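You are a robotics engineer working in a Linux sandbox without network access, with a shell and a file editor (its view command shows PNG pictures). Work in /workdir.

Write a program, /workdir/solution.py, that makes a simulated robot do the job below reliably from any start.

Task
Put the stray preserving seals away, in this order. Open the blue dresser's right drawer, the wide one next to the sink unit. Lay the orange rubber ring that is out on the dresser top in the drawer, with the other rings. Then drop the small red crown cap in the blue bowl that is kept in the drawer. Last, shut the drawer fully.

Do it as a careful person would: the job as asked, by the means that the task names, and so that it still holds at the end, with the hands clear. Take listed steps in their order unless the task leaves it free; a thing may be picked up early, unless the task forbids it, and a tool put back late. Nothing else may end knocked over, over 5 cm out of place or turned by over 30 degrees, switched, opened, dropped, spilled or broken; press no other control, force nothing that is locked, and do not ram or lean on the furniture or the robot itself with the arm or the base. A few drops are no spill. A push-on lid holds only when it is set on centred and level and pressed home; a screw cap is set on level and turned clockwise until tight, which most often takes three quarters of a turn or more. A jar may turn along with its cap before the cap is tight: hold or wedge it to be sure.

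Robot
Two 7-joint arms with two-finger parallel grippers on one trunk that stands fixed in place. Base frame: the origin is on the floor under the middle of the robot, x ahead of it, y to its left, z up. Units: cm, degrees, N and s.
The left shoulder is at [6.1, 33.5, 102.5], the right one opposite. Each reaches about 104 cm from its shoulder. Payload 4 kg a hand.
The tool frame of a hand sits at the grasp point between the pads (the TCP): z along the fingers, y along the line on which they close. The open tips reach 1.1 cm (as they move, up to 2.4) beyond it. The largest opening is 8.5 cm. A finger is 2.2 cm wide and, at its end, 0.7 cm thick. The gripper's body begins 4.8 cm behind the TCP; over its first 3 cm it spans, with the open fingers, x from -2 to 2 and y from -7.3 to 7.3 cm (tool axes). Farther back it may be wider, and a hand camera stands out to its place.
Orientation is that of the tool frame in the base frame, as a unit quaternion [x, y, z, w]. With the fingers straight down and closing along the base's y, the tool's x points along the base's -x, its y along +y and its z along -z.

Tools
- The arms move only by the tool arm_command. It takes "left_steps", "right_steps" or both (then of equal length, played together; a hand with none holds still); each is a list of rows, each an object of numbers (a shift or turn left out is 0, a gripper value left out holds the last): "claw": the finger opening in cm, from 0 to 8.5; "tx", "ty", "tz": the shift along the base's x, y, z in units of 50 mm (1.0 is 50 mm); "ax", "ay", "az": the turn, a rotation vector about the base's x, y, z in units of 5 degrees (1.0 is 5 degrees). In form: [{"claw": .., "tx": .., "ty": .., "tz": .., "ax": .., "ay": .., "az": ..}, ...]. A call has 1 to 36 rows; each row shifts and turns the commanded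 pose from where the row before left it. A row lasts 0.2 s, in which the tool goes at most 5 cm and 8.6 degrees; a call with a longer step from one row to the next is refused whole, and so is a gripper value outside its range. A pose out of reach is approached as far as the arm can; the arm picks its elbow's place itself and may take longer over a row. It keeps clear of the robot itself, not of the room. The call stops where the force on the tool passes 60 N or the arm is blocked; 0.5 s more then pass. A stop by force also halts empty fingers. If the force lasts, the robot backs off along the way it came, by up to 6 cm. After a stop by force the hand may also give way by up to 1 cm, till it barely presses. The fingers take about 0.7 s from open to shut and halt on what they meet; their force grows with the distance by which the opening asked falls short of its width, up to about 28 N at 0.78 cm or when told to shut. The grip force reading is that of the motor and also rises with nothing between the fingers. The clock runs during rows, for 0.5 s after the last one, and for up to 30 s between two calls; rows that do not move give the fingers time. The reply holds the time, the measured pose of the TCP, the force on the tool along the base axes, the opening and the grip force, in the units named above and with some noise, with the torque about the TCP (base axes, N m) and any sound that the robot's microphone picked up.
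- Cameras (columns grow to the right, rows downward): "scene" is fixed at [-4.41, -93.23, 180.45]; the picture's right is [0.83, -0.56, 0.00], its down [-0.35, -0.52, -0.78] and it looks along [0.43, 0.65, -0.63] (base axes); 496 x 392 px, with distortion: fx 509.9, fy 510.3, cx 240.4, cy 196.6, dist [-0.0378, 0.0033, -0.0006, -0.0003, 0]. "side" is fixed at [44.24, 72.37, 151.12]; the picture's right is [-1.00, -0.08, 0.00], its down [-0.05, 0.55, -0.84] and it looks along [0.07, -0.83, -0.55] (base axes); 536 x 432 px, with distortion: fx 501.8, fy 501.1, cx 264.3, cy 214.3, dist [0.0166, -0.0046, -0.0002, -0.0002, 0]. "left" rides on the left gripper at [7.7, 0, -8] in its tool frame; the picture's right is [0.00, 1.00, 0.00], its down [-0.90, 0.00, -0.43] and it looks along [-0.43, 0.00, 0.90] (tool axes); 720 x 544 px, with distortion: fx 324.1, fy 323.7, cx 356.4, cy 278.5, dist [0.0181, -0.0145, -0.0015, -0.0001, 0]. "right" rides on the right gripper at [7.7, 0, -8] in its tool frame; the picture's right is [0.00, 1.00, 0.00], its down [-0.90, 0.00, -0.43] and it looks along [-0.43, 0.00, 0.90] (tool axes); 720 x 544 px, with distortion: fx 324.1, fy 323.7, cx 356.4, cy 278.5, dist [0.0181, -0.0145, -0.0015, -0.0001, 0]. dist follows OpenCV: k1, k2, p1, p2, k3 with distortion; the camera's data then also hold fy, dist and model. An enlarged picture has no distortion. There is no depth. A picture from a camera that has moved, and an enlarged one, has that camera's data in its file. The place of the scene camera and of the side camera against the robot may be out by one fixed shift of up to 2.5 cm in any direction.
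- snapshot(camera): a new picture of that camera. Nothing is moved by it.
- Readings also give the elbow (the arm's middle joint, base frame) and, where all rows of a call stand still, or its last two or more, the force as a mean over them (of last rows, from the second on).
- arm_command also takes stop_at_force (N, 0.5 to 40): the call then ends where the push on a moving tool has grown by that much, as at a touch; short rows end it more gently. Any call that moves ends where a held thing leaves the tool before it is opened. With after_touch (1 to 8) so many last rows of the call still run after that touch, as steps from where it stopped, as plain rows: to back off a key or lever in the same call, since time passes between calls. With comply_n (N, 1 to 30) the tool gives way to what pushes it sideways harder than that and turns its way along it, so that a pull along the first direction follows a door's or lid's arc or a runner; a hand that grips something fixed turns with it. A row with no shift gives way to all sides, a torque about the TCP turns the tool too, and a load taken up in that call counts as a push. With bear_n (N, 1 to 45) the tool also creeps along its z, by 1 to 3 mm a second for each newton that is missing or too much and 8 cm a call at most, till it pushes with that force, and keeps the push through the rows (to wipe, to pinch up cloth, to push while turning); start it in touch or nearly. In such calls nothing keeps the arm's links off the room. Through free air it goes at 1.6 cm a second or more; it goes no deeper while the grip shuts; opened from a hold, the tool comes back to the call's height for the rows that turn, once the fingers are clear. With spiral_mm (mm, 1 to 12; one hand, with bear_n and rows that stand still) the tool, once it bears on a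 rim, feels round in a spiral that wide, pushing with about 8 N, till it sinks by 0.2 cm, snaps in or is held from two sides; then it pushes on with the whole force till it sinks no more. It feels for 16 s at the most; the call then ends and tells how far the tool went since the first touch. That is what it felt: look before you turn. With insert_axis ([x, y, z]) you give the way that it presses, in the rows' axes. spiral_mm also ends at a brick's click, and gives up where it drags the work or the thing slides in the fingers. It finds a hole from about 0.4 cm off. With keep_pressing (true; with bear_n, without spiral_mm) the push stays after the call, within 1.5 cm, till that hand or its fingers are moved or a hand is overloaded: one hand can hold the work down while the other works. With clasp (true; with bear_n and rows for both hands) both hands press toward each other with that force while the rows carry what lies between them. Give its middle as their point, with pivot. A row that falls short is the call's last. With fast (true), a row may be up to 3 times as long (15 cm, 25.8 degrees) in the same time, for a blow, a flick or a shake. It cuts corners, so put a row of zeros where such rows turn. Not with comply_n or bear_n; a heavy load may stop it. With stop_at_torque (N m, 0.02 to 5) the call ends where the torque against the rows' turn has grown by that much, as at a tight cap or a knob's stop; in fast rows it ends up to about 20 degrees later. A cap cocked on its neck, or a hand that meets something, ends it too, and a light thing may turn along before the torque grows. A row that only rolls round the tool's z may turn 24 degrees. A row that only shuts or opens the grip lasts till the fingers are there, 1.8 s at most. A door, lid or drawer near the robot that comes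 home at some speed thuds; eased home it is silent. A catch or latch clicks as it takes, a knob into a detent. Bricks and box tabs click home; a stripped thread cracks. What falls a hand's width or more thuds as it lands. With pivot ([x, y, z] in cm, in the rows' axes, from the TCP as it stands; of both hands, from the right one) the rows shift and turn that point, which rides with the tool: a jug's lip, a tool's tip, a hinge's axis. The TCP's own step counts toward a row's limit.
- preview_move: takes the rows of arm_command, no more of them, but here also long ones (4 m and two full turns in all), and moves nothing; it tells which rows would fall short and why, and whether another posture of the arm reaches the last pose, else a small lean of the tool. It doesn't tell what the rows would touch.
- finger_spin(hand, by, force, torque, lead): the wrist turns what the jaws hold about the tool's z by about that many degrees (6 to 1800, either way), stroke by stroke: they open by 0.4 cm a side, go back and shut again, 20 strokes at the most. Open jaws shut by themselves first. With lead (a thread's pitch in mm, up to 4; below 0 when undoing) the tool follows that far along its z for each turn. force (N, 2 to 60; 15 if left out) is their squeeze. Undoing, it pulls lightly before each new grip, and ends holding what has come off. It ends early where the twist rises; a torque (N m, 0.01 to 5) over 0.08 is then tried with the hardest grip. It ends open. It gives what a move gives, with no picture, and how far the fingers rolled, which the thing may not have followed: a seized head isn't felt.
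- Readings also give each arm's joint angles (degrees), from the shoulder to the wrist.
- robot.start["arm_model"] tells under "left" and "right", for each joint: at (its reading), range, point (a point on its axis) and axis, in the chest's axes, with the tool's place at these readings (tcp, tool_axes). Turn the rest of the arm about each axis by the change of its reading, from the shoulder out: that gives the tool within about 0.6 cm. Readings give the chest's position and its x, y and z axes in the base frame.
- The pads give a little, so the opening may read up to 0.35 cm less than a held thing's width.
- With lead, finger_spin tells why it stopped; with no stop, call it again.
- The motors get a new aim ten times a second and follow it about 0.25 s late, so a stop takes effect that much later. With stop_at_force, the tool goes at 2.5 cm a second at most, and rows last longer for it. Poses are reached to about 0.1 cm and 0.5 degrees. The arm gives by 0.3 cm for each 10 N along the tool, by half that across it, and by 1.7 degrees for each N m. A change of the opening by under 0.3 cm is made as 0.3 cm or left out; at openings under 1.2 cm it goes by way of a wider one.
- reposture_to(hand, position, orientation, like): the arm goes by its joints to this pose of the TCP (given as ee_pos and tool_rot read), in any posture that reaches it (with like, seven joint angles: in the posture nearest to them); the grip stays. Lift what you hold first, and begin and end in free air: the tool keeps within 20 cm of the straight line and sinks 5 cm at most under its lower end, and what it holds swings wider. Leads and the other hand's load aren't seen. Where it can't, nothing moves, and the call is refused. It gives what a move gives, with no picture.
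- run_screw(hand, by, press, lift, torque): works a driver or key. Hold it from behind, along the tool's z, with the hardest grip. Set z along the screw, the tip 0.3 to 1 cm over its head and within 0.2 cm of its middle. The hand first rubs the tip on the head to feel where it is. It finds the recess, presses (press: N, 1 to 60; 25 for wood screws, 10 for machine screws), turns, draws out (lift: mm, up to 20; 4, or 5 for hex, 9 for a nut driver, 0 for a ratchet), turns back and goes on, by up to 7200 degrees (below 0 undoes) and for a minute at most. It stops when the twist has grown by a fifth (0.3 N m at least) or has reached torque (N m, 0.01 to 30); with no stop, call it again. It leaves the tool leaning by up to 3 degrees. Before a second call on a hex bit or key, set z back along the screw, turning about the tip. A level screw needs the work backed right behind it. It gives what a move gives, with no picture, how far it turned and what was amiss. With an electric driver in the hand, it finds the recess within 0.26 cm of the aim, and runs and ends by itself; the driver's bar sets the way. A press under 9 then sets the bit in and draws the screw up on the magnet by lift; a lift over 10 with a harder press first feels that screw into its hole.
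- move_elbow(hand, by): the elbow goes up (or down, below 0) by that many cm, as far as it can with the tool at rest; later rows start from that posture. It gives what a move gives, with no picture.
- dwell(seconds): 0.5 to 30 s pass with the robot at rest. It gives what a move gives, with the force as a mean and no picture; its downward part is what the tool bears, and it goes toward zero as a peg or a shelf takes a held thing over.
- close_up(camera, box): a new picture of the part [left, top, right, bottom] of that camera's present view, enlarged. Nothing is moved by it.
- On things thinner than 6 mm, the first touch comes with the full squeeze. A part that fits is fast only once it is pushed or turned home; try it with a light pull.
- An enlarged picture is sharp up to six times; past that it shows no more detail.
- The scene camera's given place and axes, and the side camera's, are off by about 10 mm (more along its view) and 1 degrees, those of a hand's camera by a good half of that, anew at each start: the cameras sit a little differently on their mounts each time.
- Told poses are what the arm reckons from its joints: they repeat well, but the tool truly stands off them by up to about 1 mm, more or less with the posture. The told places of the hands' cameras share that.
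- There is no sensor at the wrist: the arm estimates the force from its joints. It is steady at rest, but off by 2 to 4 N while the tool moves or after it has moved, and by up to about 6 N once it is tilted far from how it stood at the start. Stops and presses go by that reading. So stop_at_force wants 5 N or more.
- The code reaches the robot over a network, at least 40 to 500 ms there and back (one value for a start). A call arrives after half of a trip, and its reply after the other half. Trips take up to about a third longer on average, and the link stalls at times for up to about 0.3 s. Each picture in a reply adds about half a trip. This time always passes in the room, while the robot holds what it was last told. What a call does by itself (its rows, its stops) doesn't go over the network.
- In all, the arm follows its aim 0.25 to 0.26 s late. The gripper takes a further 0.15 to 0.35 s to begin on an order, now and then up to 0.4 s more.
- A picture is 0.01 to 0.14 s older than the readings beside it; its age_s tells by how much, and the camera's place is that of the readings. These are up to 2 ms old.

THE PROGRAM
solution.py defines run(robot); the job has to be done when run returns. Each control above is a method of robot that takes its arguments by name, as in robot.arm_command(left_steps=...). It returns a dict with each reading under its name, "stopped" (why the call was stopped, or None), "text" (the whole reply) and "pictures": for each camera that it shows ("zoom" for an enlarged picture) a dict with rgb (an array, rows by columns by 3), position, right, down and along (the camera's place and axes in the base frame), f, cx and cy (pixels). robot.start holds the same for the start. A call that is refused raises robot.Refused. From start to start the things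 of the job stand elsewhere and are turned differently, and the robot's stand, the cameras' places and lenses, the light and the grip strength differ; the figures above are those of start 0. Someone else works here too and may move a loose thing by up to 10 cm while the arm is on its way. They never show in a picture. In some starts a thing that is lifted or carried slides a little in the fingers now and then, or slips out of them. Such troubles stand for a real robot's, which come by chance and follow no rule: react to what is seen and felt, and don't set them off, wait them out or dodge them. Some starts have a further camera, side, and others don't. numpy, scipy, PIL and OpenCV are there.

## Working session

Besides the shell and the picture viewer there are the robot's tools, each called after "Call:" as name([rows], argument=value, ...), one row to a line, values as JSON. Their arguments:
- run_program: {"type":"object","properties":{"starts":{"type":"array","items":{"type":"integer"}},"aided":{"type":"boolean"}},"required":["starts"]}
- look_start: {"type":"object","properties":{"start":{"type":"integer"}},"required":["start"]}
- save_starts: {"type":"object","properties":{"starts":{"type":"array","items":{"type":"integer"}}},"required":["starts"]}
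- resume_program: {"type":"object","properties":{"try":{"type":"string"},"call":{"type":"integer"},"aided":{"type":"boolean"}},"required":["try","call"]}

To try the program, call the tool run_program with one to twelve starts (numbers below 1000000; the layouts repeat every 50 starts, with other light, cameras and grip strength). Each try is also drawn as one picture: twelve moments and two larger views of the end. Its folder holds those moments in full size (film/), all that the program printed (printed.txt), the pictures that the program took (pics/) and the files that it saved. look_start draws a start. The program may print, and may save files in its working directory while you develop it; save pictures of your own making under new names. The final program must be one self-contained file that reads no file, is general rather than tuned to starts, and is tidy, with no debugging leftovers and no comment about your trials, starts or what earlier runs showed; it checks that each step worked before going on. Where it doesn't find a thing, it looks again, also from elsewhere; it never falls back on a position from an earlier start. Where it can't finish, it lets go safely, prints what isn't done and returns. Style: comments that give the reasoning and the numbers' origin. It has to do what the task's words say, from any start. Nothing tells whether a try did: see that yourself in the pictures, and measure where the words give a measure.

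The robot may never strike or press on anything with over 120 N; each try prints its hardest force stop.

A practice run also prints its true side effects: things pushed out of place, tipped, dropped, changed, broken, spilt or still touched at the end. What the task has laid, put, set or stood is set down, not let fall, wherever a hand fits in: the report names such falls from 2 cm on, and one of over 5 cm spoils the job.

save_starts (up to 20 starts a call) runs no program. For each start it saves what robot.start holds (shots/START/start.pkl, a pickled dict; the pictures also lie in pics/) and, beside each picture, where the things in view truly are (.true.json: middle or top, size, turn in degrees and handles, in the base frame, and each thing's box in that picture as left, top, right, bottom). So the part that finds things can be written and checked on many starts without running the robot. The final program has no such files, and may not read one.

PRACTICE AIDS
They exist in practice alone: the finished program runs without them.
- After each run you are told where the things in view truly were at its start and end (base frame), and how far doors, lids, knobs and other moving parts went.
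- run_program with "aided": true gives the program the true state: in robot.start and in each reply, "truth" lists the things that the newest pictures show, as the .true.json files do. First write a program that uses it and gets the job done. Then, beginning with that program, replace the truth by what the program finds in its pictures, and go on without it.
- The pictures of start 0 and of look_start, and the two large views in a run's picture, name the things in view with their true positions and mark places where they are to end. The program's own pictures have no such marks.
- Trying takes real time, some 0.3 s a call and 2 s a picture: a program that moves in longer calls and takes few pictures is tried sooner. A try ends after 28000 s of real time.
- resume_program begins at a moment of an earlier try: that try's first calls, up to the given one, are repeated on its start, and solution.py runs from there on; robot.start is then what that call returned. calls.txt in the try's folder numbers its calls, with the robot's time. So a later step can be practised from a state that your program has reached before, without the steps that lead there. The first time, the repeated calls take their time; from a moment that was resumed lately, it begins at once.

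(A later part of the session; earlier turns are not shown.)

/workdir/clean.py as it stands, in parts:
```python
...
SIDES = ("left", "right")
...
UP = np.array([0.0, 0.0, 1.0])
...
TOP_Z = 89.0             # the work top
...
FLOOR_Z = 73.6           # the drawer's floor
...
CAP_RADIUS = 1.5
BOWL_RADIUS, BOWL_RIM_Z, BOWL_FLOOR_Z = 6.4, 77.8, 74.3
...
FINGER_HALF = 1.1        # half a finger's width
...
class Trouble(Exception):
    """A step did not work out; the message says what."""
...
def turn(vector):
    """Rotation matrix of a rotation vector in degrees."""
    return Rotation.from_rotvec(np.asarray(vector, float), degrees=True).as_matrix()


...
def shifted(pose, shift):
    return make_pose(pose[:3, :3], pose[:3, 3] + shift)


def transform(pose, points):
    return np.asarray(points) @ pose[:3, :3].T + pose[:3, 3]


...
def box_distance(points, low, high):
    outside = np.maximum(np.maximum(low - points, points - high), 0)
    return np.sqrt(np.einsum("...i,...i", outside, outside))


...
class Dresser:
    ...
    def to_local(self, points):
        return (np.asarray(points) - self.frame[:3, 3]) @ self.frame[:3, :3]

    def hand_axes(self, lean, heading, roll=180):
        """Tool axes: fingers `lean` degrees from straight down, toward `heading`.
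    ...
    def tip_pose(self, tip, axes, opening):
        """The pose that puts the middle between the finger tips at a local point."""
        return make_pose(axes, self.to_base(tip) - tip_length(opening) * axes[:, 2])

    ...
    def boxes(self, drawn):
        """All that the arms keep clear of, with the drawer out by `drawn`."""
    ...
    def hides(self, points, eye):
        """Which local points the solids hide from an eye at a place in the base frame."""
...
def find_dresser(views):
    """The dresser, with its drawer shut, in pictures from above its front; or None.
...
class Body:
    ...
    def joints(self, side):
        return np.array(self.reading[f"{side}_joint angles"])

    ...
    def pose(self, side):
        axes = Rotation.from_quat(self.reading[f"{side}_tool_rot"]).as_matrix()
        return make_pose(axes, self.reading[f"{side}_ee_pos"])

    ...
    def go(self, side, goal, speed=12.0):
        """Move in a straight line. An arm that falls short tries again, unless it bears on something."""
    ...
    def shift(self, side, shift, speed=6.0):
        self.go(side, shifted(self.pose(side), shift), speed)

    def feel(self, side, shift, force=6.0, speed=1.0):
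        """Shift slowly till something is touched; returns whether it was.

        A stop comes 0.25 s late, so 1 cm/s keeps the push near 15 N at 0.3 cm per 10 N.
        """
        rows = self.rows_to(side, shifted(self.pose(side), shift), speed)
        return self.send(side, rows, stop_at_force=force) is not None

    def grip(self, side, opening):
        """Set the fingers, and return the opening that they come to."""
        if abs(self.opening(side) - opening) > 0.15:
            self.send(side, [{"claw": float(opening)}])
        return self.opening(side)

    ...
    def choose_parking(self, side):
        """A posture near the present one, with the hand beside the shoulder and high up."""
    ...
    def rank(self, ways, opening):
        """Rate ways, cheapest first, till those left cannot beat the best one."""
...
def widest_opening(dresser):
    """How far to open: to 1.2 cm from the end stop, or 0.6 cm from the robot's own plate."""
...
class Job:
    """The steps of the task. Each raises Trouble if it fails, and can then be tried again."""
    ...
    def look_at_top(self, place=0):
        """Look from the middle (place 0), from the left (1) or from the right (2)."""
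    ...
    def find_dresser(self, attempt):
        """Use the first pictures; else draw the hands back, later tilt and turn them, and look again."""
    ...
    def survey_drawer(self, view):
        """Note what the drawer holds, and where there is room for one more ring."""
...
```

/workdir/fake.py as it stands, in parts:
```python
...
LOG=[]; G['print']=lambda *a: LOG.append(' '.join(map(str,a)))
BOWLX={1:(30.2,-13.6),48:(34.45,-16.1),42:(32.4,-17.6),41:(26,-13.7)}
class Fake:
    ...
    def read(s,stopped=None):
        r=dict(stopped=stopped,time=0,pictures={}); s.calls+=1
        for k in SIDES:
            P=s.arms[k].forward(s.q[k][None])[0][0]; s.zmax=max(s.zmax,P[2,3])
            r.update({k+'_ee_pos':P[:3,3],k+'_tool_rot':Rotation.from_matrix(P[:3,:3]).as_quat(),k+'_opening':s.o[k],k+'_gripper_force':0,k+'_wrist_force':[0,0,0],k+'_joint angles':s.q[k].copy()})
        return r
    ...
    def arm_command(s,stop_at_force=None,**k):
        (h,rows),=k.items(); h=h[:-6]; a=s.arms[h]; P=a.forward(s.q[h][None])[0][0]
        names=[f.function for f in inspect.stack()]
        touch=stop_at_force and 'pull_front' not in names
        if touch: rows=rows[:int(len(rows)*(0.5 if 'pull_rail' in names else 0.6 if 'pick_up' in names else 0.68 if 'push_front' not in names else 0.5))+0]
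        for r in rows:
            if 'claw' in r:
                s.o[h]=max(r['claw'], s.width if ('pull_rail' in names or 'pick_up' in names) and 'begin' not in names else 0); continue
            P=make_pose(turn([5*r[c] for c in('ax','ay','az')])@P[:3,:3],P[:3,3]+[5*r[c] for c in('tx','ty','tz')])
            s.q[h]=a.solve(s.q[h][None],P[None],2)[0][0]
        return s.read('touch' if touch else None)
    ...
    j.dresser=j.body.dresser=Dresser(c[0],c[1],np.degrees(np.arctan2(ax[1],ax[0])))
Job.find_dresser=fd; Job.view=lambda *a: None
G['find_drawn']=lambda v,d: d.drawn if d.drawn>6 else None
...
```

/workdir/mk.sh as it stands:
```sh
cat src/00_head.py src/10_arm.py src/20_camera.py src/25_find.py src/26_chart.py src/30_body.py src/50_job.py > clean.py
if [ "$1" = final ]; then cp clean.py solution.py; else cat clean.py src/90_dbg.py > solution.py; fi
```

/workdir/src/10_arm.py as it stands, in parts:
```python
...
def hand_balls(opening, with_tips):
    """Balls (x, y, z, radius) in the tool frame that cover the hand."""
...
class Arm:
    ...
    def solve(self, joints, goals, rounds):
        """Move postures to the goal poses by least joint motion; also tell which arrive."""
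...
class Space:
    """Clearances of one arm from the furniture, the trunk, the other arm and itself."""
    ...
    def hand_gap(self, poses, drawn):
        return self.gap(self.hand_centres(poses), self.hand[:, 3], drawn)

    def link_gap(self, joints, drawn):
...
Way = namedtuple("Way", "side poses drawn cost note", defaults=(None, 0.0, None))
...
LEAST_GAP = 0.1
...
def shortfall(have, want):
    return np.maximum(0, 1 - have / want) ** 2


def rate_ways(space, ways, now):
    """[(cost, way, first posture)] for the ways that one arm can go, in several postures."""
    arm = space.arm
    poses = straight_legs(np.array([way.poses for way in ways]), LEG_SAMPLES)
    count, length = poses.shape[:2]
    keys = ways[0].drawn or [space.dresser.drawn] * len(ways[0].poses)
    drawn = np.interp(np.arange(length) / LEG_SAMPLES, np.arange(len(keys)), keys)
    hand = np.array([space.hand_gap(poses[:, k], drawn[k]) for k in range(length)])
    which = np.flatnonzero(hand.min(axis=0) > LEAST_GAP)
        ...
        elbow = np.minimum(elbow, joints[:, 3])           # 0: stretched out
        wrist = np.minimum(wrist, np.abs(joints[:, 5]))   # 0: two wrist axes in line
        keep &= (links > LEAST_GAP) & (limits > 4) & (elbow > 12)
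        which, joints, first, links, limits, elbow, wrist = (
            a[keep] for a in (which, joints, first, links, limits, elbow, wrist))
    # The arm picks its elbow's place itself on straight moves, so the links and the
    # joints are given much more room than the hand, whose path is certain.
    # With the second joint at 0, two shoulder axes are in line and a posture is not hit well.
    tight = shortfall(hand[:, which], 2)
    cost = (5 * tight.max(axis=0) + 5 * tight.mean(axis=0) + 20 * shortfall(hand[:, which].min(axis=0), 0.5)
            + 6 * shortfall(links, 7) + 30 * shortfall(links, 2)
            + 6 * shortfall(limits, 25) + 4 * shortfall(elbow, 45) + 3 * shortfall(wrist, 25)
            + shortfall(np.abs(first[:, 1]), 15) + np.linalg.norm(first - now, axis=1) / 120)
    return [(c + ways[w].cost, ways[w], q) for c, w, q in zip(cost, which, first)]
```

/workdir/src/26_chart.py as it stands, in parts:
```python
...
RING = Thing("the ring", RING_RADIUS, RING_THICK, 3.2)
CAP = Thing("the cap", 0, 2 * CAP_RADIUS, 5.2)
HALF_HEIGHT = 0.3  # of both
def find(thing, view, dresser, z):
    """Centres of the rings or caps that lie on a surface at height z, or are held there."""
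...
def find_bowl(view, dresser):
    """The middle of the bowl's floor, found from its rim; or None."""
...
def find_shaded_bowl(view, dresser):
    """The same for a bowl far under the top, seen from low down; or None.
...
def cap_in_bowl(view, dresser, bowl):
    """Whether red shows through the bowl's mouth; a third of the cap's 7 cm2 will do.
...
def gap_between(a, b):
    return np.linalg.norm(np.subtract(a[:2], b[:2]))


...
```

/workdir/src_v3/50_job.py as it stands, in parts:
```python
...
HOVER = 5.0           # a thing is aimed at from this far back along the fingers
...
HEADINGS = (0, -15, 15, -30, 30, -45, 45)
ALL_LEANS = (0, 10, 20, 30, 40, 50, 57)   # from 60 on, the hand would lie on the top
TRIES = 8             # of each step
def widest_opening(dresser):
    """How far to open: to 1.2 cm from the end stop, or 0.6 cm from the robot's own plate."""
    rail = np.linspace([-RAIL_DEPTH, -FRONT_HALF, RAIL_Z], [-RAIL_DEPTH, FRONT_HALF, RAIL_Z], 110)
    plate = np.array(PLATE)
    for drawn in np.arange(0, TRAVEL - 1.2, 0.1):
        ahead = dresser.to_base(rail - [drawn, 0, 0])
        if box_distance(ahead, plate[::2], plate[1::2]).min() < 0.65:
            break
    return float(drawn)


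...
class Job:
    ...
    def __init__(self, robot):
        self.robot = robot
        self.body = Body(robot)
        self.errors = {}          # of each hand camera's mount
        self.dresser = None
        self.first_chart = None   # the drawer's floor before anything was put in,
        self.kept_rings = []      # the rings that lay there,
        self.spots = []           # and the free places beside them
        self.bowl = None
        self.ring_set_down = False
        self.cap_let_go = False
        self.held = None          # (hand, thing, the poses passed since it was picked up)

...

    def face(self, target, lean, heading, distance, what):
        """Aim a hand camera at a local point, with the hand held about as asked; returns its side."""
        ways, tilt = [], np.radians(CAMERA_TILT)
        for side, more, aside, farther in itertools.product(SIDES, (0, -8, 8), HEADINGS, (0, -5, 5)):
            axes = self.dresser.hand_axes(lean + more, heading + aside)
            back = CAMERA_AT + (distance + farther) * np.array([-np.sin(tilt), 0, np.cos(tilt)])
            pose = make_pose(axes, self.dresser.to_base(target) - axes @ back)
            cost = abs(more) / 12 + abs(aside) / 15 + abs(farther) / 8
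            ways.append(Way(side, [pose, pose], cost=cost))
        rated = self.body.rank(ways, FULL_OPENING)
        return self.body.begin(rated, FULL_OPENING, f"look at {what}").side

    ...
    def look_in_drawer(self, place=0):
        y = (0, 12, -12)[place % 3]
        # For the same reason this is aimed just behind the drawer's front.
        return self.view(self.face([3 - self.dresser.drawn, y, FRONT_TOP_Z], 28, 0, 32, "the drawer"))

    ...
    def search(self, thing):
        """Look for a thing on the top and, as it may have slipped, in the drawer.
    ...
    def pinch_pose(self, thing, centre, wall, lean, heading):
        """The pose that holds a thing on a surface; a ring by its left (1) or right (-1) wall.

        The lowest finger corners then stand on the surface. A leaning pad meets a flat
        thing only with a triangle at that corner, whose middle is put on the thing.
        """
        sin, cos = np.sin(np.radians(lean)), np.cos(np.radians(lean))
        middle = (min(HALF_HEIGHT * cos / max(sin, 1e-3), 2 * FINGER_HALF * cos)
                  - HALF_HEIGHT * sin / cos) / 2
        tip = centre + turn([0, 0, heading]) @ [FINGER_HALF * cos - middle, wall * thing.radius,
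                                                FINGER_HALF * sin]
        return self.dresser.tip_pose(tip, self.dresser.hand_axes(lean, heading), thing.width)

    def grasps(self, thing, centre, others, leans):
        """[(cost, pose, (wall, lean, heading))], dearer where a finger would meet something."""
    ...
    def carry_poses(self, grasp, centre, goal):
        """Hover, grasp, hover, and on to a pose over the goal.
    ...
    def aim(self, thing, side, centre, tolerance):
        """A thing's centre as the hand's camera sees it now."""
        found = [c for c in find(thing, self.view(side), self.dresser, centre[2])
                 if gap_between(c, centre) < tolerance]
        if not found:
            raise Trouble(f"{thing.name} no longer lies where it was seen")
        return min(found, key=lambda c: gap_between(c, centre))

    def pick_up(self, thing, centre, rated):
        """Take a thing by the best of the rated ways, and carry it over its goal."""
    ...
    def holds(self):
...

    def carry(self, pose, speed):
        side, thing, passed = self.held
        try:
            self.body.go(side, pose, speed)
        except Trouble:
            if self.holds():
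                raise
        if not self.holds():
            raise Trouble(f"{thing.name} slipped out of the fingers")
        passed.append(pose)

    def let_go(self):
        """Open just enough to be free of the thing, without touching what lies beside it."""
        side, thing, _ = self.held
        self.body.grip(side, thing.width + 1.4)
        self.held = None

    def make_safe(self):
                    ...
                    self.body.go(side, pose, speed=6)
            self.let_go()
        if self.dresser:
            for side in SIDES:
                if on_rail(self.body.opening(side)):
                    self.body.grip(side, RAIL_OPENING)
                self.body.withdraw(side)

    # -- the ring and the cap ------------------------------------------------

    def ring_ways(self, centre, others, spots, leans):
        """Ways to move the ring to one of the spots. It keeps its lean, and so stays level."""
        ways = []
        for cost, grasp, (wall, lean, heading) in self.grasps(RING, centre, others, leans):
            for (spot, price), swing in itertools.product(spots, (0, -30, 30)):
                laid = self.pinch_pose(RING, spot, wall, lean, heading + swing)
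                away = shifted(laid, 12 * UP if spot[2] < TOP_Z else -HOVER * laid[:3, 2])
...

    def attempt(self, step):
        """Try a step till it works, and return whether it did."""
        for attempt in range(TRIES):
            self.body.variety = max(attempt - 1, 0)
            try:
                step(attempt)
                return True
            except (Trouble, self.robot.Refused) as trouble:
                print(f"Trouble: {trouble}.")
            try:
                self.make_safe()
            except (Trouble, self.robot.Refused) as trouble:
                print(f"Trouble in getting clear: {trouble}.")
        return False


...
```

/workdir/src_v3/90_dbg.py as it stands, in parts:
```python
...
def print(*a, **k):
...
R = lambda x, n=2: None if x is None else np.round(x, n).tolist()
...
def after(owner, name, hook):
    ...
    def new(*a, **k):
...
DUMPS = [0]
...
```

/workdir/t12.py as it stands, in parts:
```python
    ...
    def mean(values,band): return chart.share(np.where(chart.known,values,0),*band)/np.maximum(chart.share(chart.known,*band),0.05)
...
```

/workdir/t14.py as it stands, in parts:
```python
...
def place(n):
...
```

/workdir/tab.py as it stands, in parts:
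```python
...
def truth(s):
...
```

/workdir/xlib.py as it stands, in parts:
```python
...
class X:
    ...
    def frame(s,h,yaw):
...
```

```bash
cd /workdir && python - <<'EOF'
def sub(path, old, new):
    s=open(path).read(); assert s.count(old)==1, (s.count(old), old)
    open(path,'w').write(s.replace(old,new))
J='src/50_job.py'
sub(J,"ALL_LEANS = (0, 10, 20, 30, 40, 50, 57)   # from 60 on, the hand would lie on the top",
      "ALL_LEANS = (0, 10, 20, 30, 40, 50, 57, 62)   # from 66 on, the hand would lie on the top")
sub(J,"""        self.ring_set_down = False
        self.cap_let_go = False
""","""        self.delivered = set()    # the things that have been let go at their places
""")
sub(J,"def face(self, target, lean, heading, distance, what):","def face(self, target, lean, heading, distance, what, roll=180):")
sub(J,"axes = self.dresser.hand_axes(lean + more, heading + aside)","axes = self.dresser.hand_axes(lean + more, heading + aside, roll)")
sub(J,'''        thing only with a triangle at that corner, whose middle is put on the thing.
        """
        sin, cos = np.sin(np.radians(lean)), np.cos(np.radians(lean))
        middle = (min(HALF_HEIGHT * cos / max(sin, 1e-3), 2 * FINGER_HALF * cos)
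                  - HALF_HEIGHT * sin / cos) / 2
''','''        thing only with a triangle at that corner, whose middle is put on the thing.
        Upright pads stand off-centre, so that the cap is flush with their near flank.
        """
        sin, cos = np.sin(np.radians(lean)), np.cos(np.radians(lean))
        middle = HALF_HEIGHT * (cos / sin - sin / cos) / 2 if lean else CAP_RADIUS
''')
s=open(J).read()
a=s.index("    # -- the ring and the cap ---"); b=s.index("    def attempt(self, step):")
new='''    def laying_ways(self, thing, centre, others, spots, leans):
        """Ways to set a thing down at one of the spots. It keeps its lean, and so stays level."""
        ways = []
        for cost, grasp, (wall, lean, heading) in self.grasps(thing, centre, others, leans):
            for (spot, price), swing in itertools.product(spots, (0, -30, 30)):
                laid = self.pinch_pose(thing, spot, wall, lean, heading + swing)
                away = shifted(laid, 12 * UP if spot[2] < TOP_Z else -HOVER * laid[:3, 2])
                poses = self.carry_poses(grasp, centre, laid) + [laid, away]
                ways += [Way(side, poses, None, cost + price + abs(swing) / 60, spot) for side in SIDES]
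        return self.body.rank(ways, thing.opening)

    def move(self, thing, centre, rated):
        """Pick a thing up and set it down, by the best of the laying ways; returns its centre."""
        body = self.body
        way = self.pick_up(thing, centre, rated)
        side, spot, (over, laid, away) = way.side, way.note, way.poses[4:]
        # It may have slid in the fingers, so its place in them is measured.
        lifted = spot + (over - laid)[2, 3] * UP
        for held in find(thing, self.view(side), self.dresser, lifted[2]):
            if gap_between(held, lifted) < 1.5:
                laid = shifted(laid, self.dresser.frame[:3, :3] @ (lifted - held))
        self.carry(shifted(laid, 1.5 * UP), 8)
        body.feel(side, -2.2 * UP)
        self.check_hold()
        if body.pose(side)[2, 3] > laid[2, 3] + 1:
            raise Trouble(f"{thing.name} met something before it was down")
        body.shift(side, 0.1 * UP)
        self.let_go(delivered=spot[2] == FLOOR_Z)
        body.shift(side, 2 * UP)
        body.go(side, away)
        return self.aim(thing, side, spot, 2.5)

    def within_reach(self, thing, centre, others, ways_from):
        """Returns a thing's centre and the rated ways from there to its place.

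        Far back or far aside, the hand may have no grasp that also serves in the drawer.
        The thing is then first brought to the front of the top, to be taken anew.
        """
        direct = ways_from(centre, others)
        if centre[2] < TOP_Z or least_cost(direct) < 7:  # an easy way costs 2 to 4
            return centre, direct
        spots = [np.array([5.0, y, TOP_Z]) for y in range(-15, 26, 10)]
        stages = [(spot, least_cost(ways_from(spot, others))) for spot in spots
                  if all(gap_between(spot, other) > thing.radius + thing.opening / 2 for other in others)]
        stages = [(spot, cost) for spot, cost in stages if cost < least_cost(direct)]
        staged = self.laying_ways(thing, centre, others, stages, ALL_LEANS)
        if least_cost(staged) - 2 >= least_cost(direct):
            return centre, direct
        centre = self.move(thing, centre, staged)
        return centre, ways_from(centre, others)

    # -- the ring and the cap ------------------------------------------------

    def ring_ways(self, centre, others):
        return self.laying_ways(RING, centre, others, self.spots, (0, 10, 20, 30))

    def lay_ring(self, attempt):
        centre, others = self.search(RING)
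        if centre is None:
            raise Trouble("the ring was not seen")
        if centre[2] == FLOOR_Z and RING in self.delivered:
            return
        centre, rated = self.within_reach(RING, centre, others, self.ring_ways)
        if centre[2] == FLOOR_Z and not rated:
            print("The ring slipped into the drawer, out of reach; it is left where it lies.")
            return
        self.move(RING, centre, rated)

    def drop_pose(self, lean, heading, depth, passing):
        """The pose with the finger tips `depth` cm inside the bowl's near rim, and low.

        The fingers' axis lies `passing` cm over the rim, which curves in beside them by
        a fifth of the depth. The cap stands out up to 2.2 cm under that axis.
        """
        sin, cos = np.sin(np.radians(lean)), np.cos(np.radians(lean))
        tip = self.bowl + turn([0, 0, heading]) @ [depth - BOWL_RADIUS, 0, 0]
        tip[2] = max(BOWL_RIM_Z + (passing - 0.8 * depth * cos) / sin, BOWL_FLOOR_Z + 0.5 + 2.2 * sin)
        return self.dresser.tip_pose(tip, self.dresser.hand_axes(lean, heading), CAP.width)

    def drops(self, passing):
        """[(price, heading, pose)]: for each heading, the best few poses to let the cap go.

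        The bowl stands at or under the top's edge, so the hand reaches in aslant; if need
        be only over the bowl's near slope, from which the cap slides in.
        """
        dresser, drops = self.dresser, []
        space = Space(None, dresser, [], hand_balls(CAP.opening, False))
        for heading in HEADINGS + (-60, 60):
            options = []
            for lean, depth in itertools.product((30, 45, 58, 65, 71, 74.5), (BOWL_RADIUS, 4.5, 3, 2, 1.6)):
                low = self.drop_pose(lean, heading, depth, passing)
                gap = space.hand_gap(low[None], dresser.drawn)[0]
                if gap > LEAST_GAP and (lean > 30 or depth > 3):
                    options.append(((BOWL_RADIUS - depth) / 1.5 + (lean - 30) / 25, gap, low))
            options.sort(key=lambda entry: entry[0] + tightness(entry[1]))
            drops += [(price, heading, low) for price, _, low in options[:4]]
        return drops

    def cap_ways(self, centre, others):
        """Ways to take the cap to the bowl. Taken upright, it can pass 1.15 cm lower over the rim."""
        ways, high = [], self.drops(2.5)
        skimming = [(price + 2, heading, low) for price, heading, low in self.drops(FINGER_HALF + 0.25)]
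        for cost, grasp, (_, lean, heading) in self.grasps(CAP, centre, others, ALL_LEANS):
            for price, end_heading, low in high if lean else high + skimming:
                if abs(end_heading - heading) <= 45:
                    outside = shifted(low, 0.7 * UP - 9 * low[:3, 2])
                    poses = self.carry_poses(grasp, centre, shifted(outside, -2 * self.dresser.inward))
                    total = cost + price + abs(end_heading - heading) / 60
                    ways += [Way(side, poses + [outside, low], None, total) for side in SIDES]
        return self.body.rank(ways, CAP.opening)

    def look_for_bowl(self, attempt):
        """Look from above again, and then under the top, with the camera below the hand."""
        self.bowl = find_bowl(self.look_in_drawer(attempt), self.dresser)
        if self.bowl is None:
            side = self.face([3, (-12, 0, 12)[attempt % 3], BOWL_RIM_Z], 35, 0, 25, "the bowl", roll=0)
            self.bowl = find_shaded_bowl(self.view(side), self.dresser)
        if self.bowl is None:
            raise Trouble("the blue bowl was not seen")

    def drop_cap(self, attempt):
        body, dresser = self.body, self.dresser
        if self.bowl is None:
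            self.look_for_bowl(attempt)
        centre, others = self.search(CAP)
        if centre is self.bowl:
            return
        if centre is None:
            if CAP not in self.delivered:
                raise Trouble("the cap was not seen")
            print("The cap was let go inside the bowl's rim, and is out of sight since.")
            return
        way = self.pick_up(CAP, *self.within_reach(CAP, centre, others, self.cap_ways))
        side, (outside, low) = way.side, way.poses[5:]
        self.carry(outside, 10)
        view = self.view(side)
        if not dresser.hides(self.bowl + [-3, 0, BOWL_RIM_Z - BOWL_FLOOR_Z], view.position):
            bowl = find_bowl(view, dresser)
            if bowl is None or gap_between(bowl, self.bowl) > 1.2:
                self.bowl = bowl
                raise Trouble("the bowl no longer stands where it was seen")
        body.feel(side, low[:3, 3] - body.pose(side)[:3, 3], force=10, speed=2)
        self.check_hold()
        if gap_between(body.pose(side)[:3, 3], low[:3, 3]) > 0.4:
            raise Trouble("the hand met something on its way to the bowl")
        self.let_go(delivered=True)
        body.go(side, outside, speed=4)
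        if not cap_in_bowl(self.view(side), dresser, self.bowl):
            raise Trouble("the cap was not seen in the bowl")

'''
open(J,'w').write(s[:a]+new+s[b:])
sub(J,'''    def carry(self, pose, speed):
        side, thing, passed = self.held
        try:
            self.body.go(side, pose, speed)
        except Trouble:
            if self.holds():
                raise
        if not self.holds():
            raise Trouble(f"{thing.name} slipped out of the fingers")
        passed.append(pose)

    def let_go(self):
        """Open just enough to be free of the thing, without touching what lies beside it."""
        side, thing, _ = self.held
        self.body.grip(side, thing.width + 1.4)
        self.held = None
''','''    def check_hold(self):
        if not self.holds():
            raise Trouble(f"{self.held[1].name} slipped out of the fingers")

    def carry(self, pose, speed):
        side, _, passed = self.held
        try:
            self.body.go(side, pose, speed)
        finally:
            self.check_hold()  # a slip also stops the move, and is then the truer reason
        passed.append(pose)

    def let_go(self, delivered=False):
        """Open just enough to be free of the thing, without touching what lies beside it."""
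        side, thing, _ = self.held
        self.body.grip(side, thing.width + 1.4)
        self.held = None
        if delivered:
            self.delivered.add(thing)
''')
A='src/10_arm.py'
sub(A,'''def rate_ways(space, ways, now):''','''def tightness(gap):
    """The cost of a gap beside the hand: none from 2 cm on, and steep under 0.5 cm."""
    return 5 * shortfall(gap, 2) + 20 * shortfall(gap, 0.5)


def least_cost(rated):
    return min(map(cost_of, rated), default=np.inf)


def rate_ways(space, ways, now):''')
sub(A,'''    tight = shortfall(hand[:, which], 2)
    cost = (5 * tight.max(axis=0) + 5 * tight.mean(axis=0) + 20 * shortfall(hand[:, which].min(axis=0), 0.5)
            + 6 * shortfall(links, 7) + 30 * shortfall(links, 2)
''','''    tight = tightness(hand[:, which])
    cost = (tight.max(axis=0) + tight.mean(axis=0) + 6 * shortfall(links, 7) + 30 * shortfall(links, 2)
''')
EOF
cat >> src/90_dbg.py <<'EOF'
after(globals(), 'find_shaded_bowl', lambda o, *a: print('SHADED', R(o), 'view', DUMPS[0]))
EOF
sh mk.sh; export OMP_NUM_THREADS=1 OPENBLAS_NUM_THREADS=1
sed -i 's/^Job.find_dresser=fd; Job.view=lambda \*a: None/import types\nJob.find_dresser=fd; Job.view=lambda j,side,*a: types.SimpleNamespace(position=transform(j.body.pose(side),CAMERA_AT))/' fake.py
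python - <<'EOF'
s=open('/workdir/fake.py').read()
s=s.replace("touch=stop_at_force and 'pull_front' not in names","touch=stop_at_force and 'pull_front' not in names and not (stop_at_force in (10,12) and ('drop_cap' in names or ('pull_rail' in names and stop_at_force==12)))")
s=s.replace("(0.5 if 'pull_rail' in names","(0.4 if 'pull_rail' in names")
s=s.replace("BOWLX={1:(30.2,-13.6)","BOWLX={1:(30.9,-13.6)")
open('/workdir/fake.py','w').write(s)
EOF
python fake.py v 48 1 2>&1 | grep -vE '^(FEEL|AIM|GRIP|FOUND|VIEW)' | cut -c1-200
```

```text
PLAN the drawer's rail left 2.13 best 2.13 (90, 15) (90, 15) [-14.0, -1.0, 72.0] [53, 91, 5, 108, 69, 78, -106] r2:91+0 l2:134+0
RAIL [51.78, 45.98, 45.0]
PLAN the drawer's front left 4.73 best 4.73 (10, 0) (10, 0) [-19.0, -8.0, 89.0] [13, 28, 18, 102, -2, 43, -41] r2:0+0 l3:128+46
PLAN look at the drawer left 0.84 best 0.84 (28, 0) (28, 0) [-24.0, 0.0, 104.0] [69, -9, 28, 122, 35, 68, -101] r2:0+0 l2:75+0
PLAN look at the dresser top left 1.56 best 1.56 (60, 15) (60, 15) [-22.0, -0.0, 108.0] [70, 9, 16, 121, 50, 87, -135] r2:0+0 l2:47+0
PLAN the ring left 4.13 best 4.13 (20, 15) (20, 45) [-11.0, -7.0, 88.0] [-47, 23, -23, 99, 28, 46, -51] r2:0+0 l2:158+0
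PLAN look at the dresser top left 1.61 best 1.61 (60, 15) (60, 15) [-22.0, -0.0, 108.0] [38, 10, -21, 120, 52, 92, -139] r2:0+0 l2:61+0
Trouble: no clear way to the cap.
PLAN look at the dresser top left 1.1 best 1.1 (60, 15) (60, 15) [-22.0, -0.0, 108.0] [38, 10, -21, 120, 52, 92, -139] r2:0+0 l2:0+0
Trouble: no clear way to the cap.
Not done: drop the cap in the bowl, shut the drawer.
48 16s z115 l2.1 l4.7*46 l0.8 l1.5 l4.1 l1.6 l1.1 ['Trouble: no clear way to the cap.', 'Trouble: no clear way to the cap.', 'Not done: drop the cap in the bowl, shut the drawer.']
PLAN the drawer's rail left 2.23 best 2.23 (90, 15) (90, 15) [-14.0, -1.0, 72.0] [43, 92, -5, 107, 76, 91, -110] r3:103+42 l2:146+0
RAIL [51.78, 45.98, 45.0]
PLAN the drawer's front left 4.71 best 4.71 (10, 0) (10, 0) [-19.0, -8.0, 89.0] [13, 28, 18, 103, -2, 43, -41] r2:0+0 l3:137+40
PLAN look at the drawer left 0.84 best 0.84 (28, 0) (28, 0) [-24.0, 0.0, 104.0] [69, -9, 28, 122, 35, 68, -101] r2:0+0 l2:75+0
PLAN look at the dresser top left 1.56 best 1.56 (60, 15) (60, 15) [-22.0, -0.0, 108.0] [70, 9, 16, 121, 50, 87, -135] r2:0+0 l2:47+0
PLAN the ring left 3.01 best 3.01 (10, 15) (10, 15) [-13.0, -8.0, 88.0] [105, -45, 97, 98, 56, 77, -78] r2:0+0 l2:121+0
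PLAN look at the dresser top left 2.48 best 2.37 (60, 15) (60, 15) [-22.0, -0.0, 108.0] [50, 9, -8, 120, 51, 90, -137] r2:0+0 l2:161+0
PLAN the cap left 19.25 best 19.25 (40, 15) (40, 15) [1.0, -6.0, 95.0] [-38, 30, -17, 102, 68, 32, -89] r2:0+0 l2:120+0
PLAN the cap left 16.18 best 16.18 (0, 0) (71, 0) [3.0, -14.0, 79.0] [-11, 35, 5, 73, -3, 72, -29] r2:0+0 l3:119+6
PLAN push the drawer right 2.05 best 1.81 (50, 0) (50, 0) [-22.0, -9.0, 81.0] [44, 45, -32, 115, 131, 43, 44] l3:155+46 r2:192+0
PUSHED 14.0
PLAN push the drawer right 0.29 best 0.29 (50, 0) (50, 0) [-8.0, -0.0, 81.0] [55, 53, -29, 92, 112, 39, 63] l2:0+0 r2:33+-0
PUSHED 0.0
PLAN look at the dresser top left 2.51 best 2.51 (60, 15) (60, 15) [-22.0, -0.0, 108.0] [50, 9, -8, 120, 51, 90, -137] r3:175+20 l2:164+0
Done: the ring and the cap are put away and the drawer is shut.
1 30s z124 l2.2*42 l4.7*40 l0.8 l1.5 l3.0 l2.4 l19. l16. r2.0*46 r0.2 l2.5 []
```

```bash
cd /workdir && cat > t26.py <<'EOF'
import sys; args=sys.argv[1:]; sys.argv=['x','q']
exec(open('fake.py').read())
n=int(args[0]); r=Fake(n); j=Job(r); j.find_dresser(0); j.dresser.drawn=widest_opening(j.dresser); j.survey_drawer(None); j.look_at_top()
d=j.dresser; print('drawn',d.drawn,'bowl',j.bowl)
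def worst(pose):
    H=hand_balls(CAP.opening,False); c=d.to_local(transform(pose,H[:,:3])); B=d.boxes(d.drawn)
    g=np.array([box_distance(c,b[::2],b[1::2])-H[:,3] for b in B]); out=[]
    for k in np.argsort(g.min(axis=1))[:3]: out.append('%.2f box%d ball%s'%(g[k].min(),k,H[g[k].argmin()].round(1).tolist()))
    return ' | '.join(out)
for lean in map(float,args[1].split(',')):
  for depth in map(float,args[2].split(',')):
    low=j.drop_pose(lean,0,depth,float(args[3])); outside=shifted(low,0.7*UP-9*low[:3,2])
    print(lean,depth)
    for s in (0,0.5,1): print('   ',s,worst(low+s*(outside-low)))
    sp=j.body.space('left',CAP.opening,j.body.choose_parking('right'),False)
    rated=rate_ways(sp,[Way('left',[outside,low])],j.body.joints('left'))
    if rated:
        c,w,q=min(rated,key=cost_of); q2=sp.arm.solve(q[None],low[None],8)[0]
        print('    cost %.1f'%c,q.round(0),sp.link_gap(q[None],d.drawn),sp.link_gap(q2,d.drawn))
EOF
export OMP_NUM_THREADS=1 OPENBLAS_NUM_THREADS=1; python t26.py 48 73,74.5 1.6 1.35 | sed -E 's/([0-9]\.[0-9])[0-9]{5,}/\1/g';  python t26.py 1 65,68,71 2 1.35 | sed -E 's/([0-9]\.[0-9])[0-9]{5,}/\1/g'
```

```text
drawn 22.8 bowl [ 11.65 -16.1   74.3 ]
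73.0 1.6
    0 -0.16 box0 ball[8.3, 0.0, -10.0, 2.2] | -0.03 box1 ball[0.0, 4.5, -5.5, 1.7] | 0.52 box4 ball[0.0, 5.0, -7.5, 2.2]
    0.5 0.23 box1 ball[0.0, 3.7, -1.2, 1.2] | 0.84 box4 ball[0.0, 5.0, -7.5, 2.2] | 1.41 box2 ball[0.0, 0.0, -19.0, 3.9]
    1 1.43 box2 ball[0.0, 0.0, -15.5, 3.9] | 1.74 box3 ball[-4.8, 1.0, -12.1, 1.7] | 1.87 box4 ball[0.0, 5.0, -7.5, 2.2]
74.5 1.6
    0 -0.06 box0 ball[8.3, 0.0, -10.0, 2.2] | 0.15 box1 ball[0.0, -4.5, -5.5, 1.7] | 0.44 box2 ball[0.0, 0.0, -25.0, 3.5]
    0.5 0.42 box1 ball[0.0, -3.7, -1.2, 1.2] | 0.71 box4 ball[0.0, 5.0, -7.5, 2.2] | 0.81 box2 ball[0.0, 0.0, -22.0, 3.5]
    1 0.76 box2 ball[0.0, 0.0, -15.5, 3.9] | 1.46 box3 ball[-4.8, -1.0, -12.1, 1.7] | 1.55 box4 ball[0.0, 5.0, -7.5, 2.2]
drawn 22.8 bowl [  8.1 -13.6  74.3]
65.0 2.0
    0 0.49 box1 ball[0.0, -4.0, -3.7, 1.7] | 1.54 box0 ball[8.3, 0.0, -10.0, 2.2] | 3.07 box4 ball[0.0, 5.0, -7.5, 2.2]
    0.5 2.13 box1 ball[0.0, -3.7, -1.2, 1.2] | 3.41 box3 ball[-4.8, -1.0, -12.1, 1.7] | 3.44 box0 ball[0.0, -3.7, -1.2, 1.2]
    1 1.02 box2 ball[-4.8, -1.0, -12.1, 1.7] | 2.71 box3 ball[-4.8, -1.0, -10.1, 1.7] | 5.17 box4 ball[0.0, 5.0, -7.5, 2.2]
    cost 6.7 [-123.  -59. -142.  119.  -86.  -33.    5.] [11.8] [5.6]
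68.0 2.0
    0 0.75 box1 ball[0.0, -4.0, -3.7, 1.7] | 1.90 box0 ball[8.3, 0.0, -10.0, 2.2] | 2.13 box2 ball[0.0, 0.0, -22.0, 3.5]
    0.5 2.21 box2 ball[0.0, 0.0, -19.0, 3.9] | 2.36 box1 ball[0.0, -3.7, -1.2, 1.2] | 2.89 box3 ball[-4.8, 1.0, -12.1, 1.7]
    1 -0.03 box2 ball[-4.8, 1.0, -12.1, 1.7] | 1.70 box3 ball[-4.8, -1.0, -10.1, 1.7] | 4.61 box4 ball[0.0, 5.0, -7.5, 2.2]
71.0 2.0
    0 0.92 box2 ball[0.0, 0.0, -22.0, 3.5] | 1.00 box1 ball[0.0, 4.0, -3.7, 1.7] | 1.92 box7 ball[-4.8, -1.0, -10.1, 1.7]
    0.5 0.96 box2 ball[0.0, 0.0, -19.0, 3.9] | 2.57 box3 ball[-4.8, -1.0, -12.1, 1.7] | 2.60 box1 ball[0.0, -3.7, -1.2, 1.2]
    1 -0.61 box2 ball[-4.8, 1.0, -12.1, 1.7] | 0.60 box3 ball[-4.8, -1.0, -12.1, 1.7] | 4.09 box4 ball[0.0, 5.0, -7.5, 2.2]
```

```bash
cd /workdir && ls -d runs/*start48 runs/*start1 runs/*start51 runs/*start[0-9]*48 runs/*start[0-9]*98 runs/*start[0-9]*01 runs/*start[0-9]*51 2>/dev/null | sort -u; for d in runs/011_start48 runs/011_start1; do grep -A14 "PLAN the drawer's front" $d/log.txt | cut -c1-170; tail -n 12 $d/printed.txt | cut -c1-250; done
```

```text
runs/010_start48
runs/010_start51
runs/011_start1
runs/011_start48
runs/013_start51
runs/021_start2051
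PLAN the drawer's front left 3.46 (-8, 10, 0, 180) [ -7.  28. -10. 101.  17.  45. -58.] 3
  t31 l tip [-11.38, -6.94, 71.86] F [-2.1, -1.3, 0.1] o 0.0 28.4 q [54, 89, 8, 97, 67, 80, -93]   
  t34 l tip [-18.75, -26.94, 84.79] F [-1.8, -0.5, -0.7] o 0.0 27.9 q [42, 56, -13, 83, 64, 81, -76] hop err 1.9  
  t36 l tip [-23.72, -33.63, 122.18] F [-0.4, -1.6, -1.1] o 0.0 27.7 q [29, 22, -35, 68, 63, 83, -60] hop err 2.5  
  t38 l tip [-11.26, -23.74, 101.41] F [-0.1, -0.6, -0.3] o 0.0 28.6 q [12, 25, -22, 85, 40, 64, -59] hop err 1.6  
  t40 l tip [-5.18, -7.98, 86.93] F [-1.7, 0.1, 0.7] o 0.0 29.0 q [-6, 28, -8, 102, 16, 44, -57] hop err 1.4  
  t41 l tip [-5.17, -8.0, 86.96] F [-2.8, -0.3, 0.1] o 0.0 28.4 q [-6, 28, -8, 101, 16, 45, -57]   
  t45 l tip [-4.09, -7.99, 81.05] F [-1.6, -0.1, 0.7] o 0.0 28.0 q [-5, 35, -6, 103, 18, 37, -59] {'stop_at_force': 10}  
  t48 l tip [-18.83, -8.05, 81.07] F [1.6, -0.0, 1.2] o 0.0 28.0 q [15, 26, -1, 121, 20, 29, -79]   
  t52 l tip [-20.51, -8.04, 81.07] F [1.5, -0.2, -0.9] o 0.0 28.4 q [18, 25, 0, 123, 20, 28, -82] {'stop_at_force': 6} stopped in row 16 (left hand): the force on the too
  t53 l tip [-19.14, -7.99, 81.06] F [-2.1, -0.4, -1.2] o 0.0 28.1 q [15, 26, -2, 122, 20, 29, -78]   
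  t54 l tip [-18.64, -7.97, 86.9] F [-0.4, 0.1, -1.0] o 0.0 28.1 q [13, 19, -4, 117, 16, 40, -73]   
PLAN look at the drawer left 0.5 (0, 0, 0) [-10.  -8. -39. 120.  25.  60. -85.] 2
  t56 l tip [-18.86, -7.99, 88.11] F [-0.5, 0.2, -0.8] o 8.52 0.1 q [13, 19, -4, 117, 16, 40, -73]   
  t59 l tip [-22.9, 0.02, 102.99] F [-1.1, -1.2, -1.0] o 8.52 0.1 q [-9, -8, -37, 120, 25, 60, -85] hop err 1.5  
right_wrist_torque: [-0.36, -0.31, -0.03]
right_opening: 8.52
right_gripper_force: 0.0
right_joint angles: [31.6, -20.2, 73.7, 91.0, 19.6, 94.5, 132.7]
right_elbow: [-5.3, -41.1, 142.19]
left joints allow a turn about the tool's z of: [310.0, -180.0]
chest position: [-0.02, 0.01, 102.48]
chest axes: [[1.0, 0.0, 0.0], [0.0, 1.0, 0.0], [0.0, 0.0, 1.0]]
stopped in row 16 (left hand): the force on the tool changed by as much as was asked; the commanded pose now lies on the row's line, as far along as the tool got
drawn 23.349999999999937
35 (0, 0, 0) [('kernel bowl', [10.9, -16.1, 75.7])]
75 (-8, 0, 0) [('kernel bowl', [10.9, -16.1, 75.7])]
PLAN the drawer's front left 3.45 (-8, 10, 0, 180) [-21.  32. -31. 101.  31.  49. -70.] 3
  t32 l tip [-11.47, -6.98, 71.8] F [-0.8, -1.1, 1.6] o 0.0 35.1 q [46, 89, -1, 97, 74, 90, -96]   
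  t34 l tip [-18.35, -28.19, 85.06] F [-1.1, 0.4, -0.3] o 0.0 35.2 q [33, 57, -27, 82, 72, 86, -83] hop err 2.9  
  t36 l tip [-24.55, -35.63, 125.1] F [1.3, 0.9, -1.1] o 0.0 35.2 q [19, 24, -54, 68, 72, 84, -70] hop err 3.9  
  t38 l tip [-10.58, -25.83, 103.5] F [0.6, -0.6, -0.7] o 0.0 35.2 q [-2, 29, -46, 84, 53, 68, -71] hop err 1.1  
  t40 l tip [-5.16, -7.96, 86.84] F [-1.8, -1.0, -0.5] o 0.0 35.1 q [-22, 32, -32, 101, 33, 50, -71] hop err 1.8  
  t41 l tip [-5.15, -8.03, 86.97] F [-1.2, -0.1, -1.2] o 0.0 35.3 q [-22, 32, -32, 101, 33, 50, -71]   
  t45 l tip [-4.11, -8.06, 81.11] F [0.4, 0.3, -0.4] o 0.0 35.3 q [-19, 38, -27, 103, 37, 42, -75] {'stop_at_force': 10}  
  t48 l tip [-18.95, -7.96, 80.98] F [2.4, -1.3, 1.6] o 0.0 34.2 q [-3, 29, -26, 121, 40, 35, -98]   
  t52 l tip [-20.49, -7.93, 81.02] F [0.1, -0.2, 0.0] o 0.0 34.0 q [0, 28, -25, 122, 40, 34, -100] {'stop_at_force': 6} stopped in row 15 (left hand): the force on the to
  t52 l tip [-19.14, -7.97, 80.89] F [-0.0, 1.3, -1.0] o 0.0 35.5 q [-3, 29, -26, 121, 39, 35, -97]   
  t54 l tip [-18.61, -7.99, 87.09] F [1.6, 0.1, -2.0] o 0.0 35.6 q [-8, 22, -31, 116, 30, 44, -87]   
PLAN look at the drawer left 0.31 (0, 0, 0) [-29. -11. -53. 120.  20.  58. -78.] 2
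  t56 l tip [-18.84, -8.03, 88.27] F [1.4, -0.3, -1.9] o 8.5 0.0 q [-8, 22, -31, 116, 30, 44, -87]   
  t58 l tip [-22.9, -0.02, 102.95] F [0.0, -0.7, -1.1] o 8.5 0.0 q [-28, -11, -52, 120, 21, 58, -79] hop err 1.0  
right_wrist_torque: [-0.05, 0.01, -0.13]
right_opening: 8.5
right_gripper_force: 0.0
right_joint angles: [33.7, -22.8, 72.0, 91.1, 21.9, 95.8, 129.2]
right_elbow: [-6.6, -42.6, 141.51]
left joints allow a turn about the tool's z of: [310.0, -180.0]
chest position: [-0.0, 0.0, 102.48]
chest axes: [[1.0, 0.0, 0.0], [0.0, 1.0, 0.0], [0.0, 0.0, 1.0]]
stopped in row 15 (left hand): the force on the tool changed by as much as was asked; the commanded pose now lies on the row's line, as far along as the tool got
drawn 23.649999999999938
35 (0, 0, 0) [('kernel bowl', [6.7, -13.6, 75.7])]
75 (-8, 0, 0) [('kernel bowl', [6.7, -13.6, 75.7])]
```

```bash
cd /workdir && python - <<'EOF'
def sub(path, old, new):
    s=open(path).read(); assert s.count(old)==1, (s.count(old), old)
    open(path,'w').write(s.replace(old,new))
J='src/50_job.py'
sub(J,"or 0.6 cm from the robot's own plate","or 0.2 cm from the robot's own plate")
sub(J,".min() < 0.65:",".min() < 0.25:")
sub(J,'''        """[(price, heading, pose)]: for each heading, the best few poses to let the cap go.
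''','''        """[(price, heading, [pose outside, pose to let go])]: the best few for each heading.
''')
sub(J,'''                if gap > LEAST_GAP and (lean > 30 or depth > 3):
                    options.append(((BOWL_RADIUS - depth) / 1.5 + (lean - 30) / 25, gap, low))
            options.sort(key=lambda entry: entry[0] + tightness(entry[1]))
            drops += [(price, heading, low) for price, _, low in options[:4]]
''','''                if gap > LEAST_GAP and (lean > 30 or depth > 3):
                    # A flat hand has little room behind it, and starts just clear of the top.
                    tip_x = self.bowl[0] + (depth - BOWL_RADIUS) * np.cos(np.radians(heading))
                    back = 9 if lean < 60 else max(5, (tip_x + 2.2) / (low[:3, 2] @ dresser.inward))
                    poses = [shifted(low, 0.7 * UP - back * low[:3, 2]), low]
                    options.append(((BOWL_RADIUS - depth) / 1.5 + (lean - 30) / 25, gap, poses))
            options.sort(key=lambda entry: entry[0] + tightness(entry[1]))
            drops += [(price, heading, poses) for price, _, poses in options[:4]]
''')
sub(J,"skimming = [(price + 2, heading, low) for price, heading, low in self.drops(FINGER_HALF + 0.25)]","skimming = [(price + 2, *rest) for price, *rest in self.drops(FINGER_HALF + 0.25)]")
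sub(J,'''            for price, end_heading, low in high if lean else high + skimming:
                if abs(end_heading - heading) <= 45:
                    outside = shifted(low, 0.7 * UP - 9 * low[:3, 2])
''','''            for price, end_heading, (outside, low) in high if lean else high + skimming:
                if abs(end_heading - heading) <= 45:
''')
sub(J,'''        if not dresser.hides(self.bowl + [-3, 0, BOWL_RIM_Z - BOWL_FLOOR_Z], view.position):
''','''        if not dresser.hides(np.r_[self.bowl[:2], BOWL_RIM_Z], view.position):
''')
EOF
sh mk.sh; export OMP_NUM_THREADS=1 OPENBLAS_NUM_THREADS=1
sed -i "s/BOWLX={1:(30.9,-13.6),48:(34.45,-16.1)/BOWLX={1:(30.1,-13.6),48:(34.3,-16.1)/" fake.py
python fake.py v 48 1 2>&1 | grep -E '^(PLAN the cap|Trouble|[0-9])' | cut -c1-200
```

```text
PLAN the cap left 44.15 best 44.15 (40, 0) (40, 0) [1.0, -5.0, 95.0] [-42, 30, -32, 107, 78, 33, -91] r2:0+0 l2:117+0
PLAN the cap left 41.45 best 41.45 (0, 0) (74, 0) [4.0, -16.0, 79.0] [-43, 50, -65, 71, -136, -84, 118] r2:0+0 l5:345+59
48 22s z115 l2.1 l4.7*46 l0.8 l1.5 l4.1 l1.6 l44. l41.*59 l1.2*35 l1.0 l1.8 ['NEAR links 0.7 0', 'NEAR links 0.7 0']
PLAN the cap left 11.62 best 11.62 (50, 0) (71, 0) [1.0, -14.0, 81.0] [-48, 28, -21, 118, -51, -24, 45] r2:0+0 l3:258+20
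1 47s z114 l2.2*42 l4.7*40 l0.8 l1.5 l3.0 l2.4 l11. l1.2*42 l1.0 l1.8 []
```

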